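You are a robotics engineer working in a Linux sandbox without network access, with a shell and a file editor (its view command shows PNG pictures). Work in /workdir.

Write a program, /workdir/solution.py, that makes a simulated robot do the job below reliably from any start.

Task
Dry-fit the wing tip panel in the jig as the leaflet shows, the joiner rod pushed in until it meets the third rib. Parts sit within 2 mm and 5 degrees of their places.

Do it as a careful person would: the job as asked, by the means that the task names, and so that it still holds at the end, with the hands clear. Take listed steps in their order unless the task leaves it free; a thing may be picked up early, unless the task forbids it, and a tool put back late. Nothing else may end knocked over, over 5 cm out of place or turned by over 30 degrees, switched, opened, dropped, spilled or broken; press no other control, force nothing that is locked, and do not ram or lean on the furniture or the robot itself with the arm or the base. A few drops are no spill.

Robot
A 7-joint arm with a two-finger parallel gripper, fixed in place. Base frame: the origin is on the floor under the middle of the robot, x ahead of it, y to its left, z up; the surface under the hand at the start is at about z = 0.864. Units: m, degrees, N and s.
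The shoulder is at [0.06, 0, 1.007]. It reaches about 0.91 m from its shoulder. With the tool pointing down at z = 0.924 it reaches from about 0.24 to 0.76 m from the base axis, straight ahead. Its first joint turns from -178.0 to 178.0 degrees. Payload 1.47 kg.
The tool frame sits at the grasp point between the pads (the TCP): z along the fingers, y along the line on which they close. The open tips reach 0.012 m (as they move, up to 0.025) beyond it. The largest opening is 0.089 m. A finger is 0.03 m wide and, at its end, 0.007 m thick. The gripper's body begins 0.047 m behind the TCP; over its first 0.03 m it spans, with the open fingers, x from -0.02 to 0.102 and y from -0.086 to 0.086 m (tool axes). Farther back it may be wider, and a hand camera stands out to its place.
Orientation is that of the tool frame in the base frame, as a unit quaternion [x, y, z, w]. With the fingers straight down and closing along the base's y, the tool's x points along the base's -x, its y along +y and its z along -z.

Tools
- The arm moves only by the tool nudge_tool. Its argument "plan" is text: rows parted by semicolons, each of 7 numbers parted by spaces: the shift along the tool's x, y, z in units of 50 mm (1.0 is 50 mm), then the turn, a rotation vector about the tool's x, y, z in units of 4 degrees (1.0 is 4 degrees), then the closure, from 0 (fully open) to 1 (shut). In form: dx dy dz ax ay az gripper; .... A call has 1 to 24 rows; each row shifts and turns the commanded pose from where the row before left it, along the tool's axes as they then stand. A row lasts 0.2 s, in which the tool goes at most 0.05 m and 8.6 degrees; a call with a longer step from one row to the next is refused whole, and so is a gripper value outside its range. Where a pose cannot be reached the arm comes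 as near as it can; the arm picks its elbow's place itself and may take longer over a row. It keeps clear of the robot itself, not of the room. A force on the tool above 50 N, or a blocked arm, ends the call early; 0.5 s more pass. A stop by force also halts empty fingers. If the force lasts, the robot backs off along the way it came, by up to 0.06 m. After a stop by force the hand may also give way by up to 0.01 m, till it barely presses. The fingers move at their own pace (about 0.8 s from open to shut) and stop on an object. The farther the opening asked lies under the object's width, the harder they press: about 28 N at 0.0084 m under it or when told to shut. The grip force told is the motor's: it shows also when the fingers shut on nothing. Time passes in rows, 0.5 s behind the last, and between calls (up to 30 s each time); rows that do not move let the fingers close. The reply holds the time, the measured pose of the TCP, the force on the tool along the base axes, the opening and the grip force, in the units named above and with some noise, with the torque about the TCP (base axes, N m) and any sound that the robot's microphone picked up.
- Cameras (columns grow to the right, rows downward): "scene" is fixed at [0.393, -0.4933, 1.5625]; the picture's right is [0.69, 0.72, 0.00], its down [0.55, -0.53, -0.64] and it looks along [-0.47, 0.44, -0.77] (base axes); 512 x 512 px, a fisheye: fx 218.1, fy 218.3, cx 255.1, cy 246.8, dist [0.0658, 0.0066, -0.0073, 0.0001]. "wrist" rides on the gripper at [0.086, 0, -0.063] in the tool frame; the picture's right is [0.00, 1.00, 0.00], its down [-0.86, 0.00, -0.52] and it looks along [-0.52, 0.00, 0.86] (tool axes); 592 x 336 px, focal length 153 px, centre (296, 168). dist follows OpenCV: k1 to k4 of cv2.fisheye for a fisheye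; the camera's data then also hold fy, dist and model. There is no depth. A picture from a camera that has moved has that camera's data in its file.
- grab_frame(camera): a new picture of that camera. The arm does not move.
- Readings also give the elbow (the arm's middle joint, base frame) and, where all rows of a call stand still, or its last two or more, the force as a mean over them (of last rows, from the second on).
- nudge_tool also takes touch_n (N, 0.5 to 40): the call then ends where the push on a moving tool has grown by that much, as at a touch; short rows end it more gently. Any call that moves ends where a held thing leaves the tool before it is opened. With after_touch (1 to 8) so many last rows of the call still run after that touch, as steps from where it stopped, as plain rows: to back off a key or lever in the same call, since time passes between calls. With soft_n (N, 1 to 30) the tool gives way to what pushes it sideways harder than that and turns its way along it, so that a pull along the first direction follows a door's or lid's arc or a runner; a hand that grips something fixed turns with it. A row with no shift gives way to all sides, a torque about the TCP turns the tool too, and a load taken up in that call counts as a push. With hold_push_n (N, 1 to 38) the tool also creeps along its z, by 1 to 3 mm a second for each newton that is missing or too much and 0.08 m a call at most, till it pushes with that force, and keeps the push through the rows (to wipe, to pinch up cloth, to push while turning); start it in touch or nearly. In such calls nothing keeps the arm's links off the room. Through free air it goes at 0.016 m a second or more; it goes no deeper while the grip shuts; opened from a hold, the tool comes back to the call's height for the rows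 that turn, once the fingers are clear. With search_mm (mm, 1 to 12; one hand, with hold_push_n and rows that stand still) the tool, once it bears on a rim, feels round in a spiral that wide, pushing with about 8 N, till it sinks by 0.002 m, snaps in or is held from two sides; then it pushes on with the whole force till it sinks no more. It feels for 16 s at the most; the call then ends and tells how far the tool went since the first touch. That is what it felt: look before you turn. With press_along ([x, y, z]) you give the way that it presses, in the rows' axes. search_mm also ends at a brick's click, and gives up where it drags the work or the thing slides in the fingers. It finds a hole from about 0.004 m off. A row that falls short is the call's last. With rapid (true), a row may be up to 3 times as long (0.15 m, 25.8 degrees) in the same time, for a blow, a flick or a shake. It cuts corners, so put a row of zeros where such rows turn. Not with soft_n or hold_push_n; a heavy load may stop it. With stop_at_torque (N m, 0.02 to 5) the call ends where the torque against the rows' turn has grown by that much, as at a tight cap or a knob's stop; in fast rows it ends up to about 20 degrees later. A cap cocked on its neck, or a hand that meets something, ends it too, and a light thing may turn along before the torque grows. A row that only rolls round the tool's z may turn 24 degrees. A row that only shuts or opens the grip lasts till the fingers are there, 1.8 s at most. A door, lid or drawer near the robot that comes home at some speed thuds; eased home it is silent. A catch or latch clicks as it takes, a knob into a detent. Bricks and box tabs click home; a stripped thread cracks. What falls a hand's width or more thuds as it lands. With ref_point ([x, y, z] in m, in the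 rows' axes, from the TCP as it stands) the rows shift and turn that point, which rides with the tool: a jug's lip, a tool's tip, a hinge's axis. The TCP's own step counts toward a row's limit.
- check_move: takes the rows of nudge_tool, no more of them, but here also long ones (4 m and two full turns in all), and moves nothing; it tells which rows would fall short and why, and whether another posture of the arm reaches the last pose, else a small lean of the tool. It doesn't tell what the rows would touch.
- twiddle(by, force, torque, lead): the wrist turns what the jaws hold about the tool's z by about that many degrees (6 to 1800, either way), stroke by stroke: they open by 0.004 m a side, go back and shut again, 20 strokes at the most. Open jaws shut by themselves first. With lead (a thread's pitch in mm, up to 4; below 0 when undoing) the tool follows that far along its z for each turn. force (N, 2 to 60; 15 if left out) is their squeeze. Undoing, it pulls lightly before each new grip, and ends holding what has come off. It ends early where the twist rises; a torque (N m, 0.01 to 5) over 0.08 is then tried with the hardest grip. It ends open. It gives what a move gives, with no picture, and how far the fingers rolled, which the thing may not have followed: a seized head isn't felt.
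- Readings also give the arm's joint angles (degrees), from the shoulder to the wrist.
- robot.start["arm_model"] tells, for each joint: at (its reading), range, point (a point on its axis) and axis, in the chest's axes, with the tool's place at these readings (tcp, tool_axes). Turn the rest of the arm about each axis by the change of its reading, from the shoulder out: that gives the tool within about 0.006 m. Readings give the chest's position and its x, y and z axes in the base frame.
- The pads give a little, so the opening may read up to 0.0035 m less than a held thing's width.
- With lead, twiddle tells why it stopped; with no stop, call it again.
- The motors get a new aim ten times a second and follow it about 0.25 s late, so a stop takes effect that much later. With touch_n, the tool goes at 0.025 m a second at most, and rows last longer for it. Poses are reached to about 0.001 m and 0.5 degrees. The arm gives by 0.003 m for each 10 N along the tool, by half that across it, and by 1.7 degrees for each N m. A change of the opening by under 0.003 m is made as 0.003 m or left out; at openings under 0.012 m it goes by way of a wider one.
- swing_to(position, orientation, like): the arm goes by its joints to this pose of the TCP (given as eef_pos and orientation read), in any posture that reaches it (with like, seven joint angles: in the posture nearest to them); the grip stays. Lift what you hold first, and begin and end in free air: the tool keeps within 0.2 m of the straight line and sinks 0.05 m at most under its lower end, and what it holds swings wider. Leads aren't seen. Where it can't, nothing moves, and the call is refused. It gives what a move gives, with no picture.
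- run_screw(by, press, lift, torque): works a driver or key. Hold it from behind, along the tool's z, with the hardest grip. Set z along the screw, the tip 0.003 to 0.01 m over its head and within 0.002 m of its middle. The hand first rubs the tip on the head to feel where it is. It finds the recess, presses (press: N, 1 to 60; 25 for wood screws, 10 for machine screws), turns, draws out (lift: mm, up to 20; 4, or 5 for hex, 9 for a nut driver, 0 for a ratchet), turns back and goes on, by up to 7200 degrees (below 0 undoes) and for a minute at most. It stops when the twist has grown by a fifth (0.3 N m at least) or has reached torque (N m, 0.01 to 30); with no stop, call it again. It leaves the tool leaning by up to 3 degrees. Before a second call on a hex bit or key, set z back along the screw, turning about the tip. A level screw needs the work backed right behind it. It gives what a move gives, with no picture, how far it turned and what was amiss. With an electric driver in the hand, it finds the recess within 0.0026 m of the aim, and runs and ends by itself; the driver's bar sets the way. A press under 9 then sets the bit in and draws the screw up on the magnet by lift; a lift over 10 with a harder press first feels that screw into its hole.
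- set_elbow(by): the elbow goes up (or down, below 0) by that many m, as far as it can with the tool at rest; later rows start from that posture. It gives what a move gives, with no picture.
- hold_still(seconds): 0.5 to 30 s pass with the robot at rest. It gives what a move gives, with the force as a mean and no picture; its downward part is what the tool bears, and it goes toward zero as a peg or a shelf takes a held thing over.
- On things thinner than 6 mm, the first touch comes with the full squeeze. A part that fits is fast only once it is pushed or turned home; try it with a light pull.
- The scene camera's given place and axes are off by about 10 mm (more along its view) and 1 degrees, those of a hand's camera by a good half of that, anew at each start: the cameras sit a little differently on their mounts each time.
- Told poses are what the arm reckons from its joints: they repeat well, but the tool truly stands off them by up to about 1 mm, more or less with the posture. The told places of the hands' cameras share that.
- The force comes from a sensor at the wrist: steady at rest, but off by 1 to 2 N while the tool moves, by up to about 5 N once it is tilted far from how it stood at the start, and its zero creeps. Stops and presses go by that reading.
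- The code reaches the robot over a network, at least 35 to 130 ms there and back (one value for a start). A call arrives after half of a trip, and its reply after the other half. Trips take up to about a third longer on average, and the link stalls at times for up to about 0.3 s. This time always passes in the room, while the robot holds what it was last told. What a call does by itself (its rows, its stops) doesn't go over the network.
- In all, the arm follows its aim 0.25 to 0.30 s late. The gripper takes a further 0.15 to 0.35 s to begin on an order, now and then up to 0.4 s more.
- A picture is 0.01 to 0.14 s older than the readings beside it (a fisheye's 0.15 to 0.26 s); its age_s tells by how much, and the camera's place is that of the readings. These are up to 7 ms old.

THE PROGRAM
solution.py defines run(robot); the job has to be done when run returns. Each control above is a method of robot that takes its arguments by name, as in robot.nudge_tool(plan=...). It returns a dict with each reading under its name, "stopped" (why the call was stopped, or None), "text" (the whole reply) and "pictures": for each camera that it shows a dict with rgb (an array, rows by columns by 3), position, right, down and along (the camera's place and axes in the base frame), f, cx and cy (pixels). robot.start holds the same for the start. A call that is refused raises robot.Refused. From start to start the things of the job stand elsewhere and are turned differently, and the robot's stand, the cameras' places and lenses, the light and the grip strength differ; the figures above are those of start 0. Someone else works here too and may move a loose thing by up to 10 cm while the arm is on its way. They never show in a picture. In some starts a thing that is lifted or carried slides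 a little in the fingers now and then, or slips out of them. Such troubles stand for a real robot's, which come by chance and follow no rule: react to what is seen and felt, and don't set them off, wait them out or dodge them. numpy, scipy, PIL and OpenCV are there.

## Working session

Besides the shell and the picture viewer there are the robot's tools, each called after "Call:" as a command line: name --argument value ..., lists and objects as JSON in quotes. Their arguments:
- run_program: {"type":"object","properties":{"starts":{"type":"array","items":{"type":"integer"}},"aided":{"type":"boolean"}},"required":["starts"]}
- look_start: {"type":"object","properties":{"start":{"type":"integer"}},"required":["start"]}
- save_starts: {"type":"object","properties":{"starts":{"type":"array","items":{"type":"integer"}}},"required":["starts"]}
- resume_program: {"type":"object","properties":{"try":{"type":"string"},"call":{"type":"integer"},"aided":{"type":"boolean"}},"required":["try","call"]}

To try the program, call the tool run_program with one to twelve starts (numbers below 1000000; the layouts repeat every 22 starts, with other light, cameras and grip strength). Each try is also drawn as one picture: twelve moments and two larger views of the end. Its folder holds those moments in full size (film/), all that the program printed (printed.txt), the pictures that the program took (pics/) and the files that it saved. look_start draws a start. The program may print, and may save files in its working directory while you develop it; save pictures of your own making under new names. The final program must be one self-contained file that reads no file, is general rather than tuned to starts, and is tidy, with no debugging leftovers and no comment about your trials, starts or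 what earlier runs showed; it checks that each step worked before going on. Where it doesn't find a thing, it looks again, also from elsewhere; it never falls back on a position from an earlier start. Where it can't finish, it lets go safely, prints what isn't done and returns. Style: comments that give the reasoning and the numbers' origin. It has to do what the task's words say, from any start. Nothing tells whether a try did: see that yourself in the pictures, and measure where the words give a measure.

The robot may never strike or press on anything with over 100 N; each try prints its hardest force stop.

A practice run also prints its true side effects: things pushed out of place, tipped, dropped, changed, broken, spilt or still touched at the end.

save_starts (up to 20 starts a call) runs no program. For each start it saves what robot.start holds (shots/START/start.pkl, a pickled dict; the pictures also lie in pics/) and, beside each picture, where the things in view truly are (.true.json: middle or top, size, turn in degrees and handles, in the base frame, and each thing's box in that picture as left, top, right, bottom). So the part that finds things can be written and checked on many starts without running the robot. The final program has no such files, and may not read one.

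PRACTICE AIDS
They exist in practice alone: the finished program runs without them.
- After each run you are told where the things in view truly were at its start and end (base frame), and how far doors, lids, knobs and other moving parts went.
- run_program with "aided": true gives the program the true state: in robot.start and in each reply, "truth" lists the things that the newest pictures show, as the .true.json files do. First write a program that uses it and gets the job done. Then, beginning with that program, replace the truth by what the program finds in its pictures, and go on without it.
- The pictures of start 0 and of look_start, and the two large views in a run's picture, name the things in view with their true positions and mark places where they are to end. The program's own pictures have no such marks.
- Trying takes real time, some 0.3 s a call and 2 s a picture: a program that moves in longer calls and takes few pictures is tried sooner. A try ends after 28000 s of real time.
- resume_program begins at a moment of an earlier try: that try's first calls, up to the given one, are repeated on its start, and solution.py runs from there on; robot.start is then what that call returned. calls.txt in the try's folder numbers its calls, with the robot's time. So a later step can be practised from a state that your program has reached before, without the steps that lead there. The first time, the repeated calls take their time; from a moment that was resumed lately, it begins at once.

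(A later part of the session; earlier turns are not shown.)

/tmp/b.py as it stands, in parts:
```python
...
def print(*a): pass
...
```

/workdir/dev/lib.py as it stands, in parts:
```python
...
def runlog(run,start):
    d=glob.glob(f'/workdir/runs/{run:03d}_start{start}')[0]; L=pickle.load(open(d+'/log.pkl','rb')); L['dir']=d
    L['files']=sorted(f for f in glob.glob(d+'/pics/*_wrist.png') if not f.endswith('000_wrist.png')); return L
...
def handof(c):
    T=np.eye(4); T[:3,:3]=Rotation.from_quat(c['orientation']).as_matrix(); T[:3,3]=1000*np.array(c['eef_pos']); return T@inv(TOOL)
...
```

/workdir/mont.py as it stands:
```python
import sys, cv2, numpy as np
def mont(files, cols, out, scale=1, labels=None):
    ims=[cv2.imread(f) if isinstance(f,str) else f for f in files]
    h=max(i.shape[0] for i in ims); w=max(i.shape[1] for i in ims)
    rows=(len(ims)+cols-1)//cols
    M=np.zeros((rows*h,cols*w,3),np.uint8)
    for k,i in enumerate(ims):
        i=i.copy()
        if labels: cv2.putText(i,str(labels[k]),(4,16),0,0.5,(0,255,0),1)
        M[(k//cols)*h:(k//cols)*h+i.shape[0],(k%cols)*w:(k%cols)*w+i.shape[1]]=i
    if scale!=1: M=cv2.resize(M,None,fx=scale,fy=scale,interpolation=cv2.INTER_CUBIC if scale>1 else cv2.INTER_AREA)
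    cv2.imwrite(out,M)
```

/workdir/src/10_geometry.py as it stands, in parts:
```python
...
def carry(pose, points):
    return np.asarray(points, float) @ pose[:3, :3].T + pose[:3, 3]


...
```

```bash
cd /workdir; cat dev/slips.py; cat dev/lib.py; ls runs | grep -E "start(70|101)$"; cat src/30_vision.py
```

```text
# slips.py run [starts]: true in-hand drift while carrying, and things that moved by themselves
exec(open('/workdir/dev/lib.py').read())
import os
def carried(L):
    base=None; out=[]; prev={}
    for k,c in enumerate(L['calls']):
        h=handof(c); T=c.get('truth') or []
        closed=c['grasp_force']>8
        if closed and base is None and c['grip_width']>.0015:
            near=[t for t in T if any(w in t['name'] for w in ('spar','edge','rib','block','rod')) and 'holder' not in t['name']]
            def d(t):
                q=carry(inv(h),1000*np.array(t['centre'])); return abs(q[1])*4+abs(q[0])*.3+abs(q[2])*.3
            if near:
                t=min(near,key=d); base=(t['name'],carry(inv(h),1000*np.array(t['centre'])),1000*np.array(t['centre']),t['tilt']); last=base[1]; lastc=base[2]
        elif base is not None and not closed: base=None
        elif base is not None:
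            same=[t for t in T if t['name']==base[0]]
            if not same: continue
            t=min(same,key=lambda t:norm(carry(inv(h),1000*np.array(t['centre']))-last)); q=carry(inv(h),1000*np.array(t['centre']))
            if norm(q-last)>2.2:
                print(f"   call {k} t {c['t']} {base[0]} moved in hand {q-last} total {q-base[1]} tilt {t['tilt']} w {c['grip_width']} hz {h[2,3]:.0f} {str(c['stopped'])[:70]}"); last=q
def moved(L):
    prev={}
    for k,c in enumerate(L['calls']):
        h=handof(c)
        for t in c.get('truth') or []:
            n=t['name']; p=1000*np.array(t['centre'])
            if ' rib' in n or 'yaw' not in t or 'sheet' in n: continue
            if n in prev and norm(p-prev[n][0])>6 and c['grasp_force']<8 and not prev[n][1]: print(f"   call {k} t {c['t']} MOVED {n} by {p-prev[n][0]} yaw {prev[n][2]}->{t['yaw']} hand dist {norm(h[:3,3]-prev[n][0]):.0f}")
            prev[n]=(p,c['grasp_force']>=8,t['yaw'])
run=int(sys.argv[1])
for d in sorted(glob.glob(f'/workdir/runs/{run:03d}_start*'),key=lambda d:int(d.split('start')[1])):
    n=int(d.split('start')[1])
    if sys.argv[2:] and str(n) not in sys.argv[2:]: continue
    L=runlog(run,n); notes=open(d+'/notes.txt').read()
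    print(n, 'last', [l for l in notes.splitlines() if 'KEEP' in l][-1:], 'gave up',notes.count('GAVE UP'),'pecks',notes.count('peck'), notes.strip().splitlines()[-1][:90] if 'Traceback' in notes else '')
    carried(L); moved(L)
# offline access to the program's parts
import sys, glob, pickle, json, time
sys.path.insert(0,'/workdir')
from mont import mont
exec(compile(''.join(open(_f).read() for _f in sorted(glob.glob('/workdir/src/[1-7]*.py'))),'src','exec'))
np.set_printoptions(precision=2,suppress=True,linewidth=170)
def old(run,k,cam=None):
    d=pickle.load(open(glob.glob(f'/workdir/runs/{run}*/*_{k:02d}.pkl')[0],'rb'))
    T=np.eye(4); T[:3,:3]=d['R']; T[:3,3]=d['eef']*1000; hand=T@inv(TOOL)
    if cam is None: cam=Camera(d,hand)
    return View(cam,d,hand,d['w']*1000)
class FakeRobot:
    def __init__(s,n): s.start=pickle.load(open(f'/workdir/shots/{n}/start.pkl','rb'))
def paint(view,groups=(),scale=2,gamma=.7,others=()):
    im=cv2.resize(view.image[...,::-1],None,fx=scale,fy=scale,interpolation=cv2.INTER_CUBIC); im=(255*np.clip(im,0,1)**gamma).astype(np.uint8)
    cols=[(0,255,0),(255,0,255),(255,255,0),(0,0,255),(0,255,255)]
    for k,(pose,parts) in enumerate(groups):
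        p,n=view.outline(pose,parts,others,1.5)
        for q in (view.pixels(carry(pose,p))+.5)*scale-.5: im[int(round(q[1])),int(round(q[0]))]=cols[k%5]
    return im
def six(p): return np.r_[p[:3,3],angles(p)]
def runlog(run,start):
    d=glob.glob(f'/workdir/runs/{run:03d}_start{start}')[0]; L=pickle.load(open(d+'/log.pkl','rb')); L['dir']=d
    L['files']=sorted(f for f in glob.glob(d+'/pics/*_wrist.png') if not f.endswith('000_wrist.png')); return L
def getview(L,k,cam=None):
    e=L['views'][k]; f=L['files'][k]; pic=json.load(open(f[:-3]+'json')); pic['rgb']=cv2.imread(f)[...,::-1].copy()
    if cam is None:
        cam=Camera(pic,e['hand']); cam.told,cam.mount,cam.focal,cam.centre=e['told'],e['mount'],e['focal'],e['centre']
    return View(cam,pic,e['hand'],e['opening'])
def dimfit(items,par,build,prior=1.0,sigma=(1,1,1,.3,.3,.3),reaches=(2,1.5,1.25,1.25),others=()):
    """items: list of [view,pose]; build(par)->parts. Fits the dims and each view's pose."""
    keys=list(par); p0=np.array([par[k] for k in keys],float); x=p0.copy(); G=[it[1] for it in items]
    def E(x):
        out=[]
        for part in build(dict(zip(keys,x))): out.append(carry(part.pose,np.vstack([q.edges[:,:2] for q in part.shape])))
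        return np.vstack(out)
    pr=np.array([prior.get(k,1.0) if isinstance(prior,dict) else prior for k in keys])
    for reach in reaches:
        parts=build(dict(zip(keys,x))); E0=E(x); dE=np.stack([(E(x+.01*e)-E0)/.01 for e in np.eye(len(x))],-1)
        n=len(x); N=n+6*len(items); H=np.zeros((N,N)); b=np.zeros(N); res=[]
        for i,it in enumerate(items):
            v=it[0]; it[1]=fit([v],it[1],parts,sigma,others,reaches=(reach,)).pose; pose=it[1]
            P,nr=v.outline(pose,parts,others)
            d=E0[:,1]-E0[:,0]; t=np.clip(np.einsum('nej,ej->ne',P[:,None]-E0[None,:,0],d)/((d*d).sum(1)+1e-9),0,1)
            k=norm(E0[None,:,0]+t[...,None]*d-P[:,None],axis=2).argmin(1); t=t[np.arange(len(P)),k][:,None,None]
            px,J6=slopes(lambda s:v.pixels(carry(pose@twist(s),P)),6); J6=np.einsum('ni,nij->nj',nr,J6)
            Jd=np.einsum('nj,njk->nk',J6[:,:3],(1-t)*dE[k,0]+t*dE[k,1]); o,w=v.nearest_edges(px,nr,reach); res.append(o[w>.3])
            w=w/(1+(o/(reach/3))**2)/.4**2; J=np.c_[Jd,J6]; ix=np.r_[:n,n+6*i:n+6*i+6]
            H[np.ix_(ix,ix)]+=J.T@(w[:,None]*J); b[ix]+=J.T@(w*o)
            h=1/np.array(sigma)**2; H[ix[n:],ix[n:]]+=h; b[ix[n:]]-=h*untwist(inv(G[i])@pose)
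        H[range(n),range(n)]+=1/pr**2; b[:n]-=(x-p0)/pr**2; s=np.linalg.solve(H,b); x+=s[:n]
        for i,it in enumerate(items): it[1]=it[1]@twist(s[n+6*i:n+6*i+6])
    print('mad',1.48*np.median(np.abs(np.concatenate(res))))
    r=dict(zip(keys,x)); print({k:round(float(v),2) for k,v in r.items()}); return r
def survey3():
    V=[old('006',0)]; cam=V[0].camera; V+=[old('006',k,cam) for k in range(1,61)]
    J=frame(267,523,880,-45); seen=[fit([v],comb(v,J,alone(JIG),(9,9,6,0,0,0),(1.5,1.5,2,1,1,1))[0],alone(JIG),[5,5,5,1,1,1],reaches=(3,2,1.5,1.25)).pose for v in V[:30]]
    J=calibrate(cam,V[:30],seen,880.3); print(six(J),untwist(inv(cam.told)@cam.mount)); return V,J
def views3():
    m,J=pickle.load(open('/workdir/dev/cal3.pkl','rb')); V=[old('006',0)]; cam=V[0].camera; cam.mount=m
    return V+[old('006',k,cam) for k in range(1,61)],J
def crop(v,im,pose,w=130,h=70,scale=4):
    c=v.pixels(pose[:3,3][None])[0]; x=int(np.clip(c[0]-w/2,0,592-w))*scale; y=int(np.clip(c[1]-h/2,0,336-h))*scale; return im[y:y+h*scale,x:x+w*scale]
def truth(n):
    T={}
    for f in glob.glob(f'/workdir/shots/{n}/pics/*.true.json'):
        for t in json.load(open(f))['things']: T.setdefault(t['name'],t)
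    return T
def handof(c):
    T=np.eye(4); T[:3,:3]=Rotation.from_quat(c['orientation']).as_matrix(); T[:3,3]=1000*np.array(c['eef_pos']); return T@inv(TOOL)
def after(L,t): return [k for k,e in enumerate(L['views']) if L['calls'][e['call']-1]['t']>t]
def save(ims,cols=2,name='a'):
    ims=list(ims); h,w=ims[0].shape[:2]; ims=[cv2.resize(i,(w,h)) for i in ims]+[np.zeros_like(ims[0])]*(-len(ims)%cols)
    cv2.imwrite(f'/workdir/v/{name}.png',np.vstack([np.hstack(ims[i:i+cols]) for i in range(0,len(ims),cols)]))
037_start70
045_start101


# ---------------------------------------------------------------- seeing

# The hand's frame stands upright between the fingertips, with x toward the camera.
# Nearly shut, the tips reach 25 mm beyond the tool frame, which points down.
TOOL = frame(z=25, roll=180)


def tip_height(opening):
    """How far the fingertips stand over the hand's origin; the fingers swing on an arc."""
    return np.interp(opening, [0, 8, 13, 27, 36, 60, 89], [0.8, -0.1, -0.3, -0.1, 0.5, 4.5, 12.8])


def hand_shape(opening):
    """Fingers, links and palm, with a margin: what the hand hides from its own camera."""
    inner, tip = opening / 2 - 1, tip_height(opening) - 1.5
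    side = [(inner, tip), (inner + 10, tip), (inner + 11, tip + 15), (inner + 17, tip + 20),
            (inner + 22, tip + 40), (95, 66), (95, 90), (inner, 90)]
    return [Prism([(sign * y, z) for y, z in side], 0, -17, 17) for sign in (1, -1)] + [box(-25, 25, -95, 95, 66, 120)]


def ramp(values, low, high):
    return np.clip((values - low) / (high - low), 0, 1)


def sample(image, pixels, method=cv2.INTER_LINEAR):
    pixels = np.clip(pixels, -10, 2000).astype(np.float32)
    return cv2.remap(image, pixels[..., 0], pixels[..., 1], method, borderMode=cv2.BORDER_REPLICATE)


class Camera:
    """The wrist camera's lens, and its place on the hand as told at first and as measured later."""

    def __init__(self, picture, hand):
        self.told = self.mount = inv(hand) @ self.told_pose(picture)
        self.focal = picture["f"]
        self.centre = np.array([picture["cx"], picture["cy"]]) - 0.5     # pixel middles count from 0

    @staticmethod
    def told_pose(picture):
        pose = np.eye(4)
        axes = np.column_stack([picture["right"], picture["down"], picture["along"]])
        pose[:3, :3] = Rotation.from_matrix(axes).as_matrix()
        pose[:3, 3] = 1000 * np.array(picture["position"])
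        return pose


class View:
    """One wrist picture and the pose of the hand that took it."""

    def __init__(self, camera, picture, hand, opening):
        self.camera, self.hand = camera, hand.copy()
        # The camera's axes are told with one more decimal than the tool's quaternion.
        self.hand[:3, :3] = (Camera.told_pose(picture) @ inv(camera.told))[:3, :3]
        self.image = picture["rgb"].astype(np.float32) / 255
        # The lens blurs the light itself, so only in linear values do edges keep their place.
        self.light = self.image ** 2.2
        self.gripper = Body(hand_shape(opening), self.hand)
        self.known = np.zeros(self.image.shape[:2], np.float32)

    @property
    def eye(self):
        return self.hand @ self.camera.mount

    def pixels(self, points):
        local = carry(inv(self.eye), points)
        return local[..., :2] / np.maximum(local[..., 2:], 1e-3) * self.camera.focal + self.camera.centre

    def shows(self, points, bodies=()):
        """Which points lie inside the picture, with neither the hand nor these bodies in the way."""
        pixels = self.pixels(points)
        shown = np.all((pixels > 4) & (pixels < np.array(self.image.shape[1::-1]) - 5), axis=1)
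        for body in (self.gripper, *bodies):
            left = np.flatnonzero(shown)
            back = inv(body.pose)
            starts = carry(back, points[left])
            ways = carry(back, self.eye[:3, 3]) - starts
            ways /= norm(ways, axis=1, keepdims=True)
            for prism in body.shape:
                shown[left[prism.blocks(starts + 0.3 * ways, ways)]] = False
        return shown

    def outline(self, pose, parts, others=(), spacing=2.5):
        """Points on the edges that should show of the parts (bodies within the frame at pose),
        in that frame, and the edges' normals in the picture."""
        edges = []
        for part in parts:
            own = np.vstack([prism.edges for prism in part.shape]) @ part.pose[:3, :3].T
            own[:, :2] += part.pose[:3, 3]
            edges.append(own)
        edges = np.vstack(edges)
        ends = self.pixels(carry(pose, edges[:, :2]))
        counts = np.clip(norm(ends[:, 1] - ends[:, 0], axis=1) / spacing, 0.6, 150).round().astype(int)
        edges = np.repeat(edges, counts, axis=0)
        share = np.concatenate([(np.arange(count) + 0.5) / count for count in counts])
        along = edges[:, 1] - edges[:, 0]
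        points = edges[:, 0] + share[:, None] * along
        facing = np.einsum("nij,nj->ni", edges[:, 2:], carry(inv(pose), self.eye[:3, 3]) - points) > 0
        sharp = np.sum(edges[:, 2] * edges[:, 3], axis=1) < 0.6
        keep = np.flatnonzero((facing[:, 0] != facing[:, 1]) | (facing[:, 0] & sharp))
        keep = keep[self.shows(carry(pose, points[keep]), [*placed(pose, parts), *others])]
        points, along = points[keep], along[keep]
        run = self.pixels(carry(pose, points + 0.01 * along)) - self.pixels(carry(pose, points))
        return points, run[:, ::-1] * [-1, 1] / (norm(run, axis=1, keepdims=True) + 1e-12)

    def nearest_edges(self, pixels, normals, reach):
        """How far along each normal the nearest good edge lies (px), and a weight for it."""
        steps = np.arange(-reach - 1, reach + 1.01, 0.25)
        line = pixels[:, None] + steps[:, None] * normals[:, None]
        aside = (normals[:, ::-1] * [-1, 1])[:, None]
        profile = sum(sample(self.light, line + shift * aside, cv2.INTER_CUBIC) for shift in (-0.8, 0, 0.8)) / 3
        # Contrast counts relative to the brightness, since the arm's shadow is deep.
        bright = np.abs(profile).mean(axis=(1, 2))[:, None] + 1e-3
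        contrast = norm(profile[:, 4:] - profile[:, :-4], axis=2) / (bright + 0.2 * np.sqrt(bright))
        before, peak, after, steps = contrast[:, :-2], contrast[:, 1:-1], contrast[:, 2:], steps[3:-3]
        merit = peak * ((peak >= before) & (peak > after)) * np.exp(-(steps / reach) ** 2)
        best = np.arange(len(pixels)), merit.argmax(axis=1)
        bend = np.minimum(before[best] - 2 * peak[best] + after[best], -1e-9)
        offsets = steps[best[1]] + np.clip(0.125 * (before[best] - after[best]) / bend, -0.25, 0.25)
        return offsets, ramp(peak[best], 0.1, 0.4) * (merit[best] > 0)

    @cached_property
    def gradients(self):
        smooth = cv2.GaussianBlur(self.image, (0, 0), 0.6)
        scale = cv2.blur(self.image.mean(axis=2), (5, 5))[..., None] + 0.2
        return [cv2.Sobel(smooth, -1, *way, scale=1 / 8) / scale for way in ((1, 0), (0, 1))]

    def edge_strength(self, pixels, normals):
        """0 to 1: how clearly an edge with that normal runs through each pixel. What is overlooked counts as faint."""
        dx, dy = (sample(gradient, pixels) for gradient in self.gradients)
        nx, ny = normals.astype(np.float32).T[..., None]
        clear = np.maximum(norm(dx * nx + dy * ny, axis=-1) - norm(dy * nx - dx * ny, axis=-1), 0)
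        return np.where(sample(self.known, pixels) > 0.5, 0.1, clear / (clear + 0.12))

    def overlook(self, bodies):
        """Takes the hand and the edges of these bodies out of edge_strength, so that only what is new counts."""
        rows, columns = np.indices(self.known.shape)
        rays = np.c_[(np.c_[columns.ravel(), rows.ravel()] - self.camera.centre) / self.camera.focal, np.ones(rows.size)]
        self.known = 1 - self.shows(carry(self.eye, 300 * rays)).reshape(rows.shape).astype(np.float32)
        for pixel in self.pixels(self.outline(np.eye(4), bodies, spacing=1)[0]):
            cv2.circle(self.known, (16 * pixel).astype(int).tolist(), 16, 1, -1, shift=4)


def slopes(function, count):
    """The function's value at zero and its derivatives there, on a last axis."""
    value = function(np.zeros(count))
    return value, np.stack([(function(step) - value) / 0.01 for step in 0.01 * np.eye(count)], axis=-1)


def robust_step(residuals, jacobian, weights, scale, sigma, prior):
    """One weighted least squares step that outliers hardly pull on. The unknowns stand at
    prior and are held to zero with the spreads in sigma."""
    hold = 1 / np.maximum(sigma, 1e-4) ** 2
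    step = np.zeros(len(hold))
    for _ in range(6):
        # An edge point is good to about 0.4 px, as neighbours share their errors.
        trust = weights / (1 + ((residuals - jacobian @ step) / scale) ** 2) / 0.4 ** 2
        matrix = jacobian.T @ (trust[:, None] * jacobian) + np.diag(hold)
        step = np.linalg.solve(matrix, jacobian.T @ (trust * residuals) - hold * prior)
    return step


Fit = namedtuple("Fit", "pose support")


def fit(views, pose, parts, sigma, others=(), reaches=(2, 1.5, 1.25)):
    """Moves a group of parts till their edges lie on those in the views. Sigma tells how far the
    pose may be off in its own axes; support is the share of the edges that were found."""
    guess, support = pose, 0.0
    for reach in reaches:
        found = []
        for view in views:
            points, normals = view.outline(pose, parts, others)
            if len(points):
                pixels, jacobian = slopes(lambda six: view.pixels(carry(pose @ twist(six), points)), 6)
                found.append((*view.nearest_edges(pixels, normals, reach), np.einsum("ni,nij->nj", normals, jacobian)))
        if sum(len(entry[0]) for entry in found) < 8:
            return Fit(guess, 0.0)
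        offsets, weights, jacobian = map(np.concatenate, zip(*found))
        step = robust_step(offsets, jacobian, weights, reach / 3, sigma, untwist(inv(guess) @ pose))
        pose = pose @ twist(step)
        support = np.mean((np.abs(offsets - jacobian @ step) < 0.7) & (weights > 0.2))
    return Fit(pose, support)


def comb(views, pose, parts, spans, steps, others=(), most=350, pieces=1):
    """Tries every pose on a grid round the given one, spans to either side in its own six axes, with at most
    so many edge points a view. Gives the pose whose edges lie best on the pictures', and how well they do.
    Over several pieces of the outline that is a geometric mean, which one strong edge cannot carry."""
    axes = [np.arange(-np.ceil(span / step), np.ceil(span / step) + 1) * step
            for span, step in zip(spans, np.broadcast_to(steps, 6))]
    grid = np.stack(np.meshgrid(*axes), axis=-1).reshape(-1, 6)
    scores = np.zeros(len(grid))
    for view in views:
        points, normals = view.outline(pose, parts, others)
        if len(points) < 8:
            continue
        every = len(points) // most + 1
        points, normals = points[::every], normals[::every]
        for some in np.array_split(np.arange(len(grid)), len(grid) // 1500 + 1):
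            turned = points @ Rotation.from_rotvec(grid[some, 3:], degrees=True).as_matrix().transpose(0, 2, 1)
            strength = view.edge_strength(view.pixels(carry(pose, turned + grid[some, None, :3])), normals)
            logs = [np.log(piece.mean(axis=1) + 0.02) for piece in np.array_split(strength, pieces, axis=1)]
            scores[some] += np.exp(np.mean(logs, axis=0)) / len(views)
    return (pose @ twist(grid[scores.argmax()]) if scores.any() else pose), scores.max()


def seek(views, near, shape, known):
    """Finds a long thing that lies anyhow within 100 mm and 60 degrees of the level frame near, and up to 36 mm over it.
    The first view tells along which lines it may lie, the others how high and how steeply. Gives poses and scores."""
    core, (length, width, height) = core_of(shape), size_of(shape)
    step = np.degrees(3 / length)                        # the turn that moves its ends by 1.5 mm
    # What is higher than wide may have fallen over: a thin thing may lean on something, a stout one lie on its back.
    rolls, tilt = ((0, 90, -90, 45, -45), 24) if height > 3 * width else ((0, 90, -90, 180) if height > width else (0,), 0)
    lines, found = [], []
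    for roll, aside, yaw in product(rolls, (-70, 0, 70), range(-52, 53, 15)):
        lying = [Body(shape, frame(roll=roll) @ inv(core))]
        start = near @ frame(0, aside, 18 + (width if roll % 180 else height) / 2, yaw)
        lines.append((*comb(views[:1], start, lying, (36, 35, 0, 0, 0, 7.5), (12, 1.5, 1, 1, 1, step), most=64, pieces=8), lying))
    for pose, _, lying in sorted(lines, key=lambda line: -line[1])[:10]:
        for spans, steps, most in (((0, 7.5, 18, 0, 12 * step, 3 * step), (1, 1.5, 2, 1, 1.5 * step, step), 48),
                                   ((70, 1, 0, 0, 0, 0), 1, 200),
                                   ((2, 2, 1, tilt, step, step), (1, 1, 1, 8, step, step), 120)):
            pose, _ = comb(views, pose, lying, spans, steps, most=most, pieces=8)
        pose = fit(views, pose, lying, (2, 1, 1, tilt / 4, 0.5, 0.5), known, reaches=(2, 2, 1.5, 1.25)).pose
        found.append((pose @ lying[0].pose, comb(views, pose, lying, np.zeros(6), 1, pieces=8)[1]))
    DEBUG[:] = found  #D
    return found


class Map:
    """What a view shows of a level plane, as if seen from straight above."""
    CELL = 2.5

    def __init__(self, view, middle, radius):
        self.middle = np.array(middle, float)
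        ticks = np.arange(-int(radius / self.CELL), int(radius / self.CELL) + 1) * self.CELL
        self.points = self.middle + np.stack(np.meshgrid(ticks, ticks, [0.0]), axis=-1)[:, :, 0]
        self.shown = view.shows(self.points.reshape(-1, 3)).reshape(len(ticks), -1)
        self.rgb = sample(cv2.GaussianBlur(view.image, (0, 0), 0.5), view.pixels(self.points))

    def within(self, pose, size):
        """Which cells lie in a rectangle of that size round the pose."""
        return np.all(np.abs(carry(inv(pose), self.points)[..., :2]) < np.divide(size, 2), axis=-1)

    def patches(self, likeness, length, width, count=3):
        """The best places for a rectangle that is alike inside and unlike round its rim, as
        (contrast, pose), with the pose's x along the length."""
        likeness = (likeness * self.shown).astype(np.float32)
        size, hub = likeness.shape, (len(likeness) // 2,) * 2
        inner = np.array([int(length / self.CELL) | 1, int(width / self.CELL) | 1])
        outer = inner + 10
        best, heading = np.full(size, -1.0), np.zeros(size)
        for yaw in range(0, 180, 3):
            turn = cv2.getRotationMatrix2D(hub, yaw, 1)
            turned = cv2.warpAffine(likeness, turn, size)
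            inside, around = (cv2.boxFilter(turned, -1, cells.tolist(), normalize=False, borderType=cv2.BORDER_CONSTANT)
                              for cells in (inner, outer))
            contrast = inside / inner.prod() - (around - inside) / (outer.prod() - inner.prod())
            contrast = cv2.warpAffine(contrast, turn, size, flags=cv2.INTER_LINEAR | cv2.WARP_INVERSE_MAP)
            heading[contrast > best] = yaw
            best = np.maximum(best, contrast)
        found = []
        for _ in range(count):
            cell = np.unravel_index(best.argmax(), size)
            found.append((best[cell], frame(*self.points[cell], heading[cell])))
            best[norm(self.points - self.points[cell], axis=2) < 0.6 * length] = -1
        return found


def blueness(rgb):
    """Blue over red: about 0.35 for the bench, 0.6 for balsa, 1 for paper and 1.3 for the stands."""
    return rgb[..., 2] / (rgb[..., 0] + 0.01)


def paper_white(rgb):
    return ramp(blueness(rgb), 0.72, 0.85) * ramp(rgb.min(axis=-1), 0.3, 0.5)


def stand_blue(rgb):
    """Grey-blue, with the gaps filled where ribs or sticks lie on it."""
    blue = cv2.blur(ramp(blueness(rgb), 1.0, 1.15) * ramp(rgb[..., 2], 0.12, 0.2), (2, 2))
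    return cv2.morphologyEx(blue, cv2.MORPH_CLOSE, cv2.getStructuringElement(cv2.MORPH_ELLIPSE, (13, 13)))


def balsa_pale(rgb):
    return ramp(blueness(rgb), 0.42, 0.6) * ramp(-blueness(rgb), -0.9, -0.78) * ramp(rgb[..., 0], 0.2, 0.5)


def calibrate(camera, views, seen, height):
    """Measures the camera's mount from views of the jig with the hand turned different
    ways. Seen holds the jig's pose as each view has it, height is the plan's as the fingertips
    felt it. Gives the jig's pose."""
    marks = []
    for view, pose in zip(views, seen):
        points, normals = view.outline(pose, alone(JIG))
        pixels = view.pixels(carry(pose, points))
        offsets, weights = view.nearest_edges(pixels, normals, 1.25)
        marks.append((points, normals, pixels + offsets[:, None] * normals, weights))
    mount, jig = camera.mount, level(seen[-1], height)

    def places(unknowns):
        camera.mount = mount @ twist(unknowns[:6])
        result = []
        for view, (points, normals, found, _), slip in zip(views, marks, unknowns[12:].reshape(-1, 6)):
            pose = view.hand @ twist(slip) @ inv(view.hand) @ jig @ twist(unknowns[6:12])
            result.append(np.sum((view.pixels(carry(pose, points)) - found) * normals, axis=1))
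        return np.concatenate(result)

    # The mount is off by some 6 mm and 0.6 degrees, and the arm by about 0.4 mm in each posture.
    sigma = np.r_[[8] * 3, [1] * 3, 20, 20, 0.15, 0.2, 0.2, 5, np.tile([0.4] * 3 + [0.12] * 3, len(views))]
    weights, unknowns = np.concatenate([mark[3] for mark in marks]), np.zeros(len(sigma))
    for scale in (30, 3, 0.5, 0.4):
        misses, jacobian = slopes(lambda change: places(unknowns + change), len(sigma))
        unknowns = unknowns + robust_step(-misses, jacobian, weights, scale, sigma, unknowns)
    if np.median(np.abs(places(unknowns))) > 0.5:
        raise Trouble("the views of the jig do not agree")
    return jig @ twist(unknowns[6:12])
```

```bash
cd /workdir; cat > dev/carry.py <<'EOF'
# carry.py RUN...: for each carry of a stick, the largest true in-hand change
exec(open('/workdir/dev/lib.py').read())
import os
names={'main spar':'spar','trailing':'TE','dowel':'dowel','top spar':'cap','joiner rod':'rod'}
for run in sys.argv[1:]:
  for d in sorted(glob.glob(f'/workdir/runs/{int(run):03d}_start*'),key=lambda d:int(d.split('start')[1])):
    if not os.path.exists(d+'/log.pkl'): continue
    n=int(d.split('start')[1]); L=runlog(int(run),n); base=None
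    if 'jig' not in L: continue
    J=L['jig']
    for k,c in enumerate(L['calls']):
        h=handof(c); T=c.get('truth') or []; closed=c['grasp_force']>8 and c['grip_width']>.0015
        if closed and base is None:
            near=[t for t in T if any(w in t['name'] for w in ('spar','edge','rib','block','rod')) and 'holder' not in t['name'] and 'rest' not in t['name']]
            def dd(t):
                q=carry(inv(h),1000*np.array(t['centre'])); return abs(q[1])*4+abs(q[0])*.3+abs(q[2])*.3
            if near:
                t=min(near,key=dd); base=(t['name'],carry(inv(h),1000*np.array(t['centre'])),c['t']); seq=[]
        elif base is not None and not closed:
            if seq and 'rib' not in base[0] and 'block' not in base[0]:
                m=max(seq,key=lambda e:norm(e[0]))
                if norm(m[0])>2.5: print(run,n,base[0],'t',base[2],'at',base[1],'max',m[0],'t',m[1],'w',m[2],'| end',seq[-1][0], 'endw',c['grip_width'])
            base=None
        elif base is not None:
            same=[t for t in T if t['name']==base[0]]
            if same: seq.append((carry(inv(h),1000*np.array(same[0]['centre']))-base[1],c['t'],c['grip_width']))
EOF
python3 dev/carry.py 30 31 32 33 34 35 36 37 38 39 40 45 2>&1 | cut -c1-200
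```

```text
30 46 slotted main spar t 56.6 at [-50.68   0.11  -0.49] max [ 0.34  0.23 -2.5 ] t 58.0 w 0.0027 | end [ 1.22 -0.06 -1.59] endw 0.0167
30 46 slotted main spar t 140.7 at [-141.97   -1.41    9.39] max [ 0.33  1.31 -5.08] t 152.6 w 0.0181 | end [ 0.12  0.68 -4.78] endw 0.0267
30 46 slotted main spar t 272.5 at [-133.29   -0.47    0.99] max [ 1.3  -0.15 -5.99] t 280.1 w 0.0181 | end [ 0.7  -0.96  0.1 ] endw 0.0273
31 38 slotted main spar t 567.9 at [ 0.1  -4.01 -3.23] max [-0.13  4.25 -1.87] t 576.5 w 0.0028 | end [ 0.12  3.85 -1.97] endw 0.012
31 41 slotted main spar t 194.5 at [ 1.28 -2.93 -4.63] max [-0.45  3.78 -1.06] t 210.1 w 0.0028 | end [-0.08  3.6  -1.16] endw 0.012
34 40 slotted main spar t 62.6 at [-50.35  -0.05  -0.42] max [ 0.65 -0.16 -5.15] t 65.1 w 0.0028 | end [ 0.65 -0.16 -5.15] endw 0.0168
35 51 carbon joiner rod t 710.6 at [62.54 -0.47  7.5 ] max [-0.51  1.05  2.81] t 739.2 w 0.0096 | end [-0.51  1.05  2.81] endw 0.0204
35 53 carbon joiner rod t 755.4 at [62.23  0.87  6.85] max [ 0.94 -0.87  2.61] t 784.8 w 0.0099 | end [ 0.94 -0.87  2.61] endw 0.0211
35 60 carbon joiner rod t 632.4 at [63.09  0.68  6.19] max [-0.44 -1.27  2.44] t 661.7 w 0.0099 | end [-0.44 -1.27  2.44] endw 0.0211
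36 53 carbon joiner rod t 684.4 at [61.73  0.63  5.49] max [ 0.9  -1.19  2.72] t 708.9 w 0.0099 | end [ 0.53 -0.86  2.81] endw 0.0218
36 61 carbon joiner rod t 715.9 at [63.53  0.31  8.67] max [-2.12 -0.19  1.46] t 743.4 w 0.0099 | end [-1.58 -0.02  1.8 ] endw 0.0204
37 64 carbon joiner rod t 759.9 at [63.21  0.79  6.26] max [-0.5  -1.29  4.28] t 806.0 w 0.0099 | end [-0.52 -0.66  4.29] endw 0.0204
37 65 notched trailing edge t 99.1 at [49.25  0.88  5.81] max [ 0.68 -0.16 -2.73] t 106.5 w 0.026 | end [ 0.62 -0.46 -1.78] endw 0.0367
37 67 carbon joiner rod t 782.5 at [62.79  0.98  6.32] max [ 0.73 -2.24  1.56] t 810.8 w 0.01 | end [ 0.73 -2.24  1.56] endw 0.0212
37 68 carbon joiner rod t 674.8 at [62.22  0.06  6.99] max [ 0.98 -0.82  2.26] t 701.8 w 0.0101 | end [ 0.98 -0.82  2.26] endw 0.0203
37 69 carbon joiner rod t 630.1 at [62.89 -0.99  6.27] max [1.65 0.99 2.4 ] t 656.7 w 0.0099 | end [1.65 0.99 2.4 ] endw 0.0218
37 72 slotted main spar t 58.4 at [-50.58  -0.16  -0.2 ] max [ 0.25 -0.63 -2.44] t 62.5 w 0.0029 | end [ 0.32 -0.16 -1.23] endw 0.0139
37 72 notched trailing edge t 101.9 at [49.83 -0.35  5.94] max [-0.35 -0.22 -9.26] t 106.2 w 0.0259 | end [ 0.38 -0.01 -1.38] endw 0.0372
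37 72 carbon joiner rod t 720.7 at [62.77 -0.82  7.34] max [-0.38  1.66  2.24] t 751.0 w 0.0101 | end [-0.38  1.66  2.24] endw 0.0216
39 75 carbon joiner rod t 792.3 at [63.45 -0.66  7.76] max [-0.46  0.91 -2.76] t 801.8 w 0.0096 | end [ 0.1   0.77 -1.26] endw 0.0203
39 76 carbon joiner rod t 806.4 at [63.53 -1.01  7.2 ] max [-1.02  2.44  0.66] t 821.8 w 0.01 | end [-0.55  1.62  0.68] endw 0.0212
39 79 carbon joiner rod t 769.6 at [62.52 -0.46  5.69] max [0.34 0.2  2.58] t 794.1 w 0.0101 | end [0.11 0.84 2.45] endw 0.0203
39 80 carbon joiner rod t 740.5 at [61.47 -0.21  6.41] max [2.56 0.52 2.2 ] t 766.2 w 0.01 | end [2.56 0.52 2.2 ] endw 0.0211
39 83 carbon joiner rod t 789.9 at [63.51  0.96  7.87] max [-1.   -0.33  3.23] t 821.9 w 0.0101 | end [-1.   -0.33  3.23] endw 0.0204
39 84 carbon joiner rod t 766.2 at [62.84  0.59  5.49] max [ 0.15 -0.66  3.01] t 797.9 w 0.0096 | end [ 0.15 -0.66  3.01] endw 0.0204
39 85 carbon joiner rod t 867.5 at [63.07  0.21  6.36] max [-0.34  0.41  3.27] t 895.0 w 0.0101 | end [-0.34  0.41  3.27] endw 0.0205
40 87 slotted main spar t 63.9 at [-51.47   0.09  -0.62] max [-0.14 -0.38 -3.02] t 76.8 w 0.0027 | end [-0.57 -0.26 -1.18] endw 0.0139
40 89 square top spar t 1095.0 at [ 0.91 -0.37  8.7 ] max [-1.06  0.08  3.8 ] t 1104.2 w 0.0059 | end [-1.06  0.08  3.8 ] endw 0.0147
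40 92 carbon joiner rod t 1069.4 at [63.58 -1.09  8.3 ] max [0.75 1.94 3.33] t 1099.8 w 0.01 | end [0.75 1.94 3.33] endw 0.0212
45 94 carbon joiner rod t 1202.1 at [62.9  1.7  6.3] max [-0.78 -3.59  0.74] t 1219.6 w 0.0099 | end [-1.06 -3.29  0.38] endw 0.0212
45 99 carbon joiner rod t 1729.6 at [62.16 -0.14  7.19] max [0.59 0.6  2.61] t 1756.5 w 0.0099 | end [0.59 0.6  2.61] endw 0.0217
45 102 carbon joiner rod t 1197.0 at [63.64 -0.32  6.81] max [-1.07 -0.07  3.66] t 1228.6 w 0.0101 | end [-1.07 -0.07  3.66] endw 0.0212
45 103 slotted main spar t 66.9 at [-48.96  -0.35   0.01] max [-0.22 -0.6  -3.49] t 70.5 w 0.0029 | end [ 0.34 -0.17 -1.59] endw 0.014
45 103 leading edge dowel t 1071.2 at [-37.02  -0.71  -9.14] max [-1.57  0.04 11.52] t 1075.7 w 0.006 | end [-1.57  0.04 11.52] endw 0.0169
```

```bash
cd /workdir; grep -v elbow runs/037_start70/notes.txt | tail -32 | cut -c1-170; python3 - <<'EOF'
exec(open('/workdir/dev/lib.py').read())
L=runlog(45,103)
for c in L['calls']:
    if 1064<c['t']<1078: print(c['t'],c['grasp_force'],c['grip_width'],c['text'][-200:].replace('\n',' | '))
EOF
```

```text
    down True 1.2 [-0.03 -0.68  1.17  0.08 -0.08 -0.07] [ 0.14 -0.28  1.8 ]
      sweep [2. 0. 0. 0. 0. 0.] [] [ 0.21 -0.78  2.6 ]
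    down True 1.3 [-0.1  -0.04  1.27  0.08 -0.08 -0.07] [ 0.28 -0.57  1.4 ]
   heights [-0.   1.3]
KEEP cap t 613.0
   spotted joiner rest [0.45 0.56 0.67]
   spotted joiner rest []
   spotted joiner rest [0.51 0.54 0.85]
joiner rod stand [-0.61 -0.4  -0.61  0.26 -0.16 -0.62] 0.84
   part [ 0.36  0.09 -0.    0.    0.02 -0.  ] 0.98
   grip 10.1 [-0.5 -0.3  0. ] [ 0.84  0.34 -0.85 -0.23 -0.08  0.14]
    plan True -2.07 [ 0.14 -0.71 -0.1 ]
    peck 0.0 0.0 [  7.35 -10.74  12.17   0.2    0.3   -0.09] [-0.07 -0.35 -0.3 ]
    eased True [-246.49  -11.15    4.6     0.2     0.06   -0.15] [-0.28 -0.71  0.1 ]
    eased True [-208.31  -11.31    4.4     0.2     0.06   -0.15] [-0.07 -0.64  0.  ]
    peck 0.0 0.0 [  6.89 -11.49  12.1    0.2    0.15  -0.15] [-0.   -0.71 -0.2 ]
    eased True [-197.    -11.45    4.4     0.2     0.06   -0.15] [-0.07 -0.64  0.3 ]
    fed [-52.71 -10.86  12.3    0.2    0.15  -0.15] [-0.21 -0.64  0.1 ]
    pushed -0.25 [-1.41 -0.71  0.3 ]
   heights [-0.2]
KEEP rod t 684.8
   press (-100, 75, 3.7)
    down True -1.0 [ 0.22 -0.13 -1.03  0.04  0.02 -0.06] [ 0.28 -1.13  0.5 ]
   press (-125, 45, 11.7)
    down True -1.2 [-0.18  0.12 -1.23  0.04  0.02 -0.06] [ 0.14 -0.57  0.9 ]
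   press (-75, 45, 11.7)
    down True -1.2 [-0.12  0.23 -1.23  0.04  0.02 -0.06] [ 0.28 -0.57  0.7 ]
   press (-100, -78, 15.6)
    down True 0.2 [0.08 0.49 0.17 0.05 0.01 0.04] [-0.14 -0.85  0.9 ]
   press (-100, -40, 26.6)
    down True 0.1 [0.38 1.1  0.07 0.05 0.01 0.04] [ 0.14 -0.57  0.8 ]
FINAL
1065.8 0.1 0.0169 .4, -61.1] | elbow: [0.0162, -0.031, 1.3] | joints allow a turn about the tool's z of: [200.0, -130.0] | chest position: [0.0, -0.0001, 1.007] | chest axes: [[1.0, 0.0, 0.0], [0.0, 1.0, 0.0], [0.0, 0.0, 1.0]]
1067.6 27.1 0.0057 .4, -61.1] | elbow: [0.0162, -0.031, 1.3] | joints allow a turn about the tool's z of: [200.0, -130.0] | chest position: [0.0, -0.0001, 1.007] | chest axes: [[1.0, 0.0, 0.0], [0.0, 1.0, 0.0], [0.0, 0.0, 1.0]]
1068.9 26.6 0.0057 -62.2] | elbow: [0.0091, -0.0441, 1.2971] | joints allow a turn about the tool's z of: [190.0, -160.0] | chest position: [0.0, -0.0001, 1.007] | chest axes: [[1.0, 0.0, 0.0], [0.0, 1.0, 0.0], [0.0, 0.0, 1.0]]
1069.7 1.4 0.006  -63.4] | elbow: [0.0021, -0.0571, 1.293] | joints allow a turn about the tool's z of: [190.0, -160.0] | chest position: [0.0, -0.0001, 1.007] | chest axes: [[1.0, 0.0, 0.0], [0.0, 1.0, 0.0], [0.0, 0.0, 1.0]]
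1071.2 26.9 0.006 ] | elbow: [0.1151, 0.088, 1.2861] | joints allow a turn about the tool's z of: [240.0, -110.0] | chest position: [0.0001, -0.0, 1.007] | chest axes: [[1.0, -0.0001, 0.0], [0.0001, 1.0, 0.0], [0.0, 0.0, 1.0]]
1072.9 27.1 0.006 6, -68.1] | elbow: [0.12, 0.0931, 1.2831] | joints allow a turn about the tool's z of: [250.0, -110.0] | chest position: [0.0, -0.0001, 1.007] | chest axes: [[1.0, 0.0, 0.0], [0.0, 1.0, 0.0], [0.0, 0.0, 1.0]]
1073.8 27.0 0.006 6, -66.9] | elbow: [0.1209, 0.095, 1.282] | joints allow a turn about the tool's z of: [250.0, -110.0] | chest position: [0.0, -0.0001, 1.007] | chest axes: [[1.0, 0.0, 0.0], [0.0, 1.0, 0.0], [0.0, 0.0, 1.0]]
1075.7 26.9 0.006 [[1.0, 0.0, 0.0], [0.0, 1.0, 0.0], [0.0, 0.0, 1.0]] | stopped in row 6: the force on the tool changed by as much as was asked; the commanded pose now lies on the row's line, as far along as the tool got
1077.3 0.0 0.0169 , -66.5] | elbow: [0.1239, 0.0991, 1.281] | joints allow a turn about the tool's z of: [250.0, -110.0] | chest position: [0.0, -0.0001, 1.007] | chest axes: [[1.0, 0.0, 0.0], [0.0, 1.0, 0.0], [0.0, 0.0, 1.0]]
```

```bash
cd /workdir; grep -v elbow runs/045_start101/notes.txt | sed -n '/KEEP block/,$p' | cut -c1-150 | grep -v sweep | head -120
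```

```text
KEEP block t 1407.3
leading edge dowel stand [-0.01 -0.24  0.04 -0.17 -0.13  0.16] 0.69
   part [ 0.08 -0.32 -0.36 -0.39  0.38 -0.  ] 0.69
   grip 5.6 [-0.2 -0.5 -0.7] [-0.36 -0.28 -0.49  0.16  0.03  0.01]
DROPPED the leading edge dowel slipped out of the fingers
  look over [   7.32 -225.96   63.54    2.82    0.      0.  ] t 1428.6 search 13
   stand [-0.05 -0.08  0.29 -0.08 -0.17 -0.01] 0.88
   part [-0.84 -0.77  0.41  0.71 -0.56 -0.01] 0.33
   seek [   7.32 -225.96   63.54    2.82    0.42   11.79] 0.22
   seek [   7.32 -225.96   63.54    2.82    0.42   11.79] 0.22
   seek [   9.78 -231.39   -8.51    8.49   -1.42    0.  ] 0.27
  look over [   5.87 -223.76    3.      5.44    0.      0.  ] t 1434.2 search 14
   stand [ 0.11 -0.23 -0.04  0.01 -0.16  0.09] 0.81
   part [4.34 0.01 0.17 0.06 0.67 0.  ] 0.34
   seek [  13.34 -229.56   -4.88    9.14   -3.41    0.01] 0.28
   seek [  13.34 -229.56   -4.88    9.14   -3.41    0.01] 0.28
   seek [   9.08 -230.52   -6.09    8.97   -2.71   -0.  ] 0.29
  look over [   7.32 -225.96   63.54 -177.18    0.      0.  ] t 1467.3 search 15
   stand [-0.    0.08  0.25 -0.01 -0.14 -0.07] 0.89
   part [-0.93 -1.58 -0.02  0.21 -0.06 -0.01] 0.34
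   seek [   9.08 -230.52   -6.09    8.97   -2.71   -0.  ] 0.29
   seek [   9.08 -230.52   -6.09    8.97   -2.71   -0.  ] 0.29
   seek [   9.08 -230.52   -6.09    8.97   -2.71   -0.  ] 0.29
  look over [   2.89 -136.07   63.54    2.82    0.      0.  ] t 1500.5 search 16
   stand [ 0.12  0.37  0.32 -0.01 -0.04  0.17] 0.89
   part [ 0.27  1.42  0.25  0.18 -0.4   0.01] 0.51
   seek [   9.08 -230.52   -6.09    8.97   -2.71   -0.  ] 0.29
   seek [   9.08 -230.52   -6.09    8.97   -2.71   -0.  ] 0.29
   seek [   7.2  -224.4     2.79    6.09   -0.01    0.02] 0.36
  look over [   7.2  -224.4     2.79    6.09    0.      0.  ] t 1533.4 search 17
   stand [-0.37 -0.43  0.36 -0.   -0.14 -0.08] 0.89
   part [-1.85 -1.11  0.11  0.18  0.33 -0.  ] 0.32
   seek [   7.2  -224.4     2.79    6.09   -0.01    0.02] 0.36
   seek [   7.2  -224.4     2.79    6.09   -0.01    0.02] 0.36
   seek [   7.2  -224.4     2.79    6.09   -0.01    0.02] 0.36
leading edge dowel stand [ 0.36  0.65  0.14  0.07 -0.2   0.14] 0.55
   part [ 0.13 -0.66  0.04 -0.13 -0.06  0.  ] 0.18
  look over [   6.1  -224.1     3.06    5.28    0.      0.  ] t 1601.2 search 18
   stand [ 0.04 -0.77  0.34 -0.05 -0.16 -0.19] 0.86
   part [-3.03 -0.11  0.08  0.41  0.3   0.  ] 0.33
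   seek [   6.1  -224.1     3.06    5.28    0.      0.  ] 0.22
   seek [  10.15 -230.56   -5.96    8.58   -1.99    0.03] 0.28
   seek [  10.15 -230.56   -5.96    8.58   -1.99    0.03] 0.28
  look over [   5.97 -223.4     3.      5.41    0.      0.  ] t 1608.1 search 19
   stand [-0.21  0.37  0.26 -0.01 -0.11  0.14] 0.81
   part [-1.22  0.24  0.36  0.01  0.69  0.  ] 0.33
   seek [  10.15 -230.56   -5.96    8.58   -1.99    0.03] 0.28
   seek [  10.15 -230.56   -5.96    8.58   -1.99    0.03] 0.28
   seek [  10.15 -230.56   -5.96    8.58   -1.99    0.03] 0.28
  look over [   6.1  -224.1     3.06 -174.72    0.      0.  ] t 1641.2 search 20
   stand [ 0.03  0.19  0.78  0.02 -0.11 -0.05] 0.83
   part [ 3.    0.45  0.1  -0.05  0.62  0.  ] 0.33
   seek [  10.15 -230.56   -5.96    8.58   -1.99    0.03] 0.28
   seek [  10.15 -230.56   -5.96    8.58   -1.99    0.03] 0.28
   seek [  12.24 -229.96   -6.09 -171.69    1.33    0.01] 0.29
  look over [  -2.19 -134.48    3.06    5.28    0.      0.  ] t 1674.4 search 21
   stand [ 0.2  -0.07  0.33 -0.01 -0.08  0.21] 0.9
   part [ 0.26  1.5   0.26  0.2  -0.48  0.01] 0.55
   seek [   3.12 -222.52    4.02    7.     -1.59   -0.  ] 0.33
   seek [   9.96 -232.29   -6.69    8.28   -2.61   -0.06] 0.42
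   seek [   9.34 -231.65   -5.9     8.76   -3.18   -0.08] 0.44
  look over [   9.34 -231.65   -5.9     8.76    0.      0.  ] t 1707.4 search 22
   stand [-0.06 -0.66 -0.27  0.03 -0.4   0.46] 0.79
   part [ 3.54  0.18  0.51  0.21  0.02 -0.01] 0.31
   seek [   9.34 -231.65   -5.9     8.76   -3.18   -0.08] 0.44
   seek [   9.34 -231.65   -5.9     8.76   -3.18   -0.08] 0.44
   seek [   9.34 -231.65   -5.9     8.76   -3.18   -0.08] 0.44
   grab [ 0.    0.   -4.52  0.    0.    0.  ] 18.0 0
   grip 5.6 [-0.2 -1.  -0.4] [-0.37  0.58 -1.49 -0.16  0.22 -0.07]
    down True -2.4 [ 0.08 -0.08 -2.37  0.15 -0.2   0.27] [ 0.46 -0.4  -0.6 ]
  look over [   6.02 -224.34    3.      5.39    0.      0.  ] t 1793.2 search 23
   stand [ 1.2   1.31  0.13 -1.39 -0.14 -0.15] 0.83
   part [-1.6   0.71  0.02  0.94 -0.3  -0.  ] 0.45
   seek [   6.02 -224.34    3.      5.39    0.      0.  ] 0.22
   seek [   6.02 -224.34    3.      5.39    0.      0.  ] 0.22
   seek [   6.02 -224.34    3.      5.39    0.      0.  ] 0.22
  look over [   6.02 -224.34    3.      5.39    0.      0.  ] t 1798.9 search 24
   stand [ 0.03 -0.2   0.13  0.02 -0.27 -0.16] 0.82
   part [-0.31  0.62 -0.35  0.56  0.22  0.  ] 0.43
   seek [   6.02 -224.34    3.      5.39    0.      0.  ] 0.22
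   seek [  10.51 -223.32  -13.51    4.22   -0.75    0.  ] 0.29
   seek [   6.58 -223.8   -13.78    4.28   -0.85   -0.  ] 0.29
  look over [   6.02 -224.34    3.   -174.61    0.      0.  ] t 1832.0 search 25
   stand [-0.   -0.06  0.01 -0.02 -0.15 -0.19] 0.83
   part [-1.46  0.76 -0.49  1.04 -0.05  0.  ] 0.46
   seek [   6.58 -223.8   -13.78    4.28   -0.85   -0.  ] 0.29
   seek [   6.58 -223.8   -13.78    4.28   -0.85   -0.  ] 0.29
   seek [   6.58 -223.8   -13.78    4.28   -0.85   -0.  ] 0.29
  look over [  -2.43 -134.73    3.      5.39    0.      0.  ] t 1865.5 search 26
   stand [-0.04  0.77  0.69  0.01 -0.01  0.32] 0.86
   part [-0.87 -0.24  0.2  -0.16  0.39 -0.  ] 0.62
   grip 5.6 [ 0.2 -0.8 -0.6] [ 0.19 -0.76 -0.44 -0.17  0.26 -0.1 ]
   in hand [-0.82  0.47 -0.83 -0.02  0.31 -0.15] 0.65 5.6 jig [-0.2   0.03  0.14 -0.07 -0.11 -0.02]
    down True 6.9 [-0.03  0.4   6.92 -0.02  0.01 -0.09] [ 0.64 -0.5  -0.2 ]
    down True 6.4 [-0.46 -0.02  6.42 -0.02  0.01 -0.09] [ 0.28 -0.42 -0.4 ]
    down True 5.3 [-0.65  0.42  5.32  0.04  0.16 -0.09] [ 0.78 -0.78  0.  ]
    down True 4.3 [-0.8   0.56  4.32  0.04  0.16 -0.09] [ 0.57 -0.57 -0.2 ]
    down True 2.7 [-0.77  0.41  2.7   0.02 -0.1  -0.2 ] [ 0.85 -0.85  0.7 ]
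   press (-100, -78, 15.6)
    down True 6.1 [-0.01 -0.08  6.08 -0.26  0.16 -0.16] [ 0.78 -0.35  0.2 ]
    down True 5.9 [-0.29 -0.22  5.88 -0.26  0.16 -0.16] [ 0.85 -0.57  0.7 ]
    down True 5.7 [ 0.29 -0.13  5.68 -0.37  0.11 -0.17] [ 0.71 -0.99  0.9 ]
   press (100, -78, 15.6)
    down True -2.9 [ 0.09  0.18 -2.93 -0.02 -0.13 -0.09] [ 0.85 -0.42  0.  ]
   heights [ 5.7 -2.9]
   grip 5.6 [ 0.5 -0.7  0. ] [ 0.18  0.08 -0.22 -0.11  0.1  -0.1 ]
   in hand [-0.47  0.41 -0.28 -0.02  0.19 -0.13] 0.69 5.6 jig [-0.39 -0.04  0.3  -0.07 -0.1   0.  ]
    down True 1.2 [ 0.08  0.08  1.19  0.12 -0.06  0.16] [ 0.56 -1.41  0.8 ]
   press (-100, -78, 15.6)
    down True 6.3 [ 0.1   0.12  6.27  0.2  -0.06  0.13] [ 0.92 -0.5   0.  ]
    down True 6.4 [-0.16  0.03  6.37  0.16  0.04  0.14] [ 0.85 -0.28  0.6 ]
    down True 6.3 [ 0.24  0.26  6.27  0.2  -0.06  0.13] [ 0.64 -0.35  0.7 ]
   press (100, -78, 15.6)
    down True -3.0 [ 0.56  0.06 -3.03  0.2  -0.06  0.13] [ 0.99 -0.71  0.2 ]
   heights [ 6.3 -3. ]
   grip 5.6 [ 0.4 -1.1 -0.6] [ 0.12 -0.02  0.01  0.02 -0.08  0.1 ]
   in hand [-0.12  0.39 -0.3  -0.02  0.19 -0.13] 0.68 5.6 jig [-0.21 -0.19  0.24 -0.08 -0.11 -0.02]
    down True 1.4 [ 0.05  0.3   1.39 -0.03 -0.16 -0.06] [ 0.85 -0.57  0.3 ]
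   press (-100, -78, 15.6)
    down True 6.1 [-0.64 -0.32  6.07  0.    0.14 -0.21] [ 0.71 -0.42  0.1 ]
```

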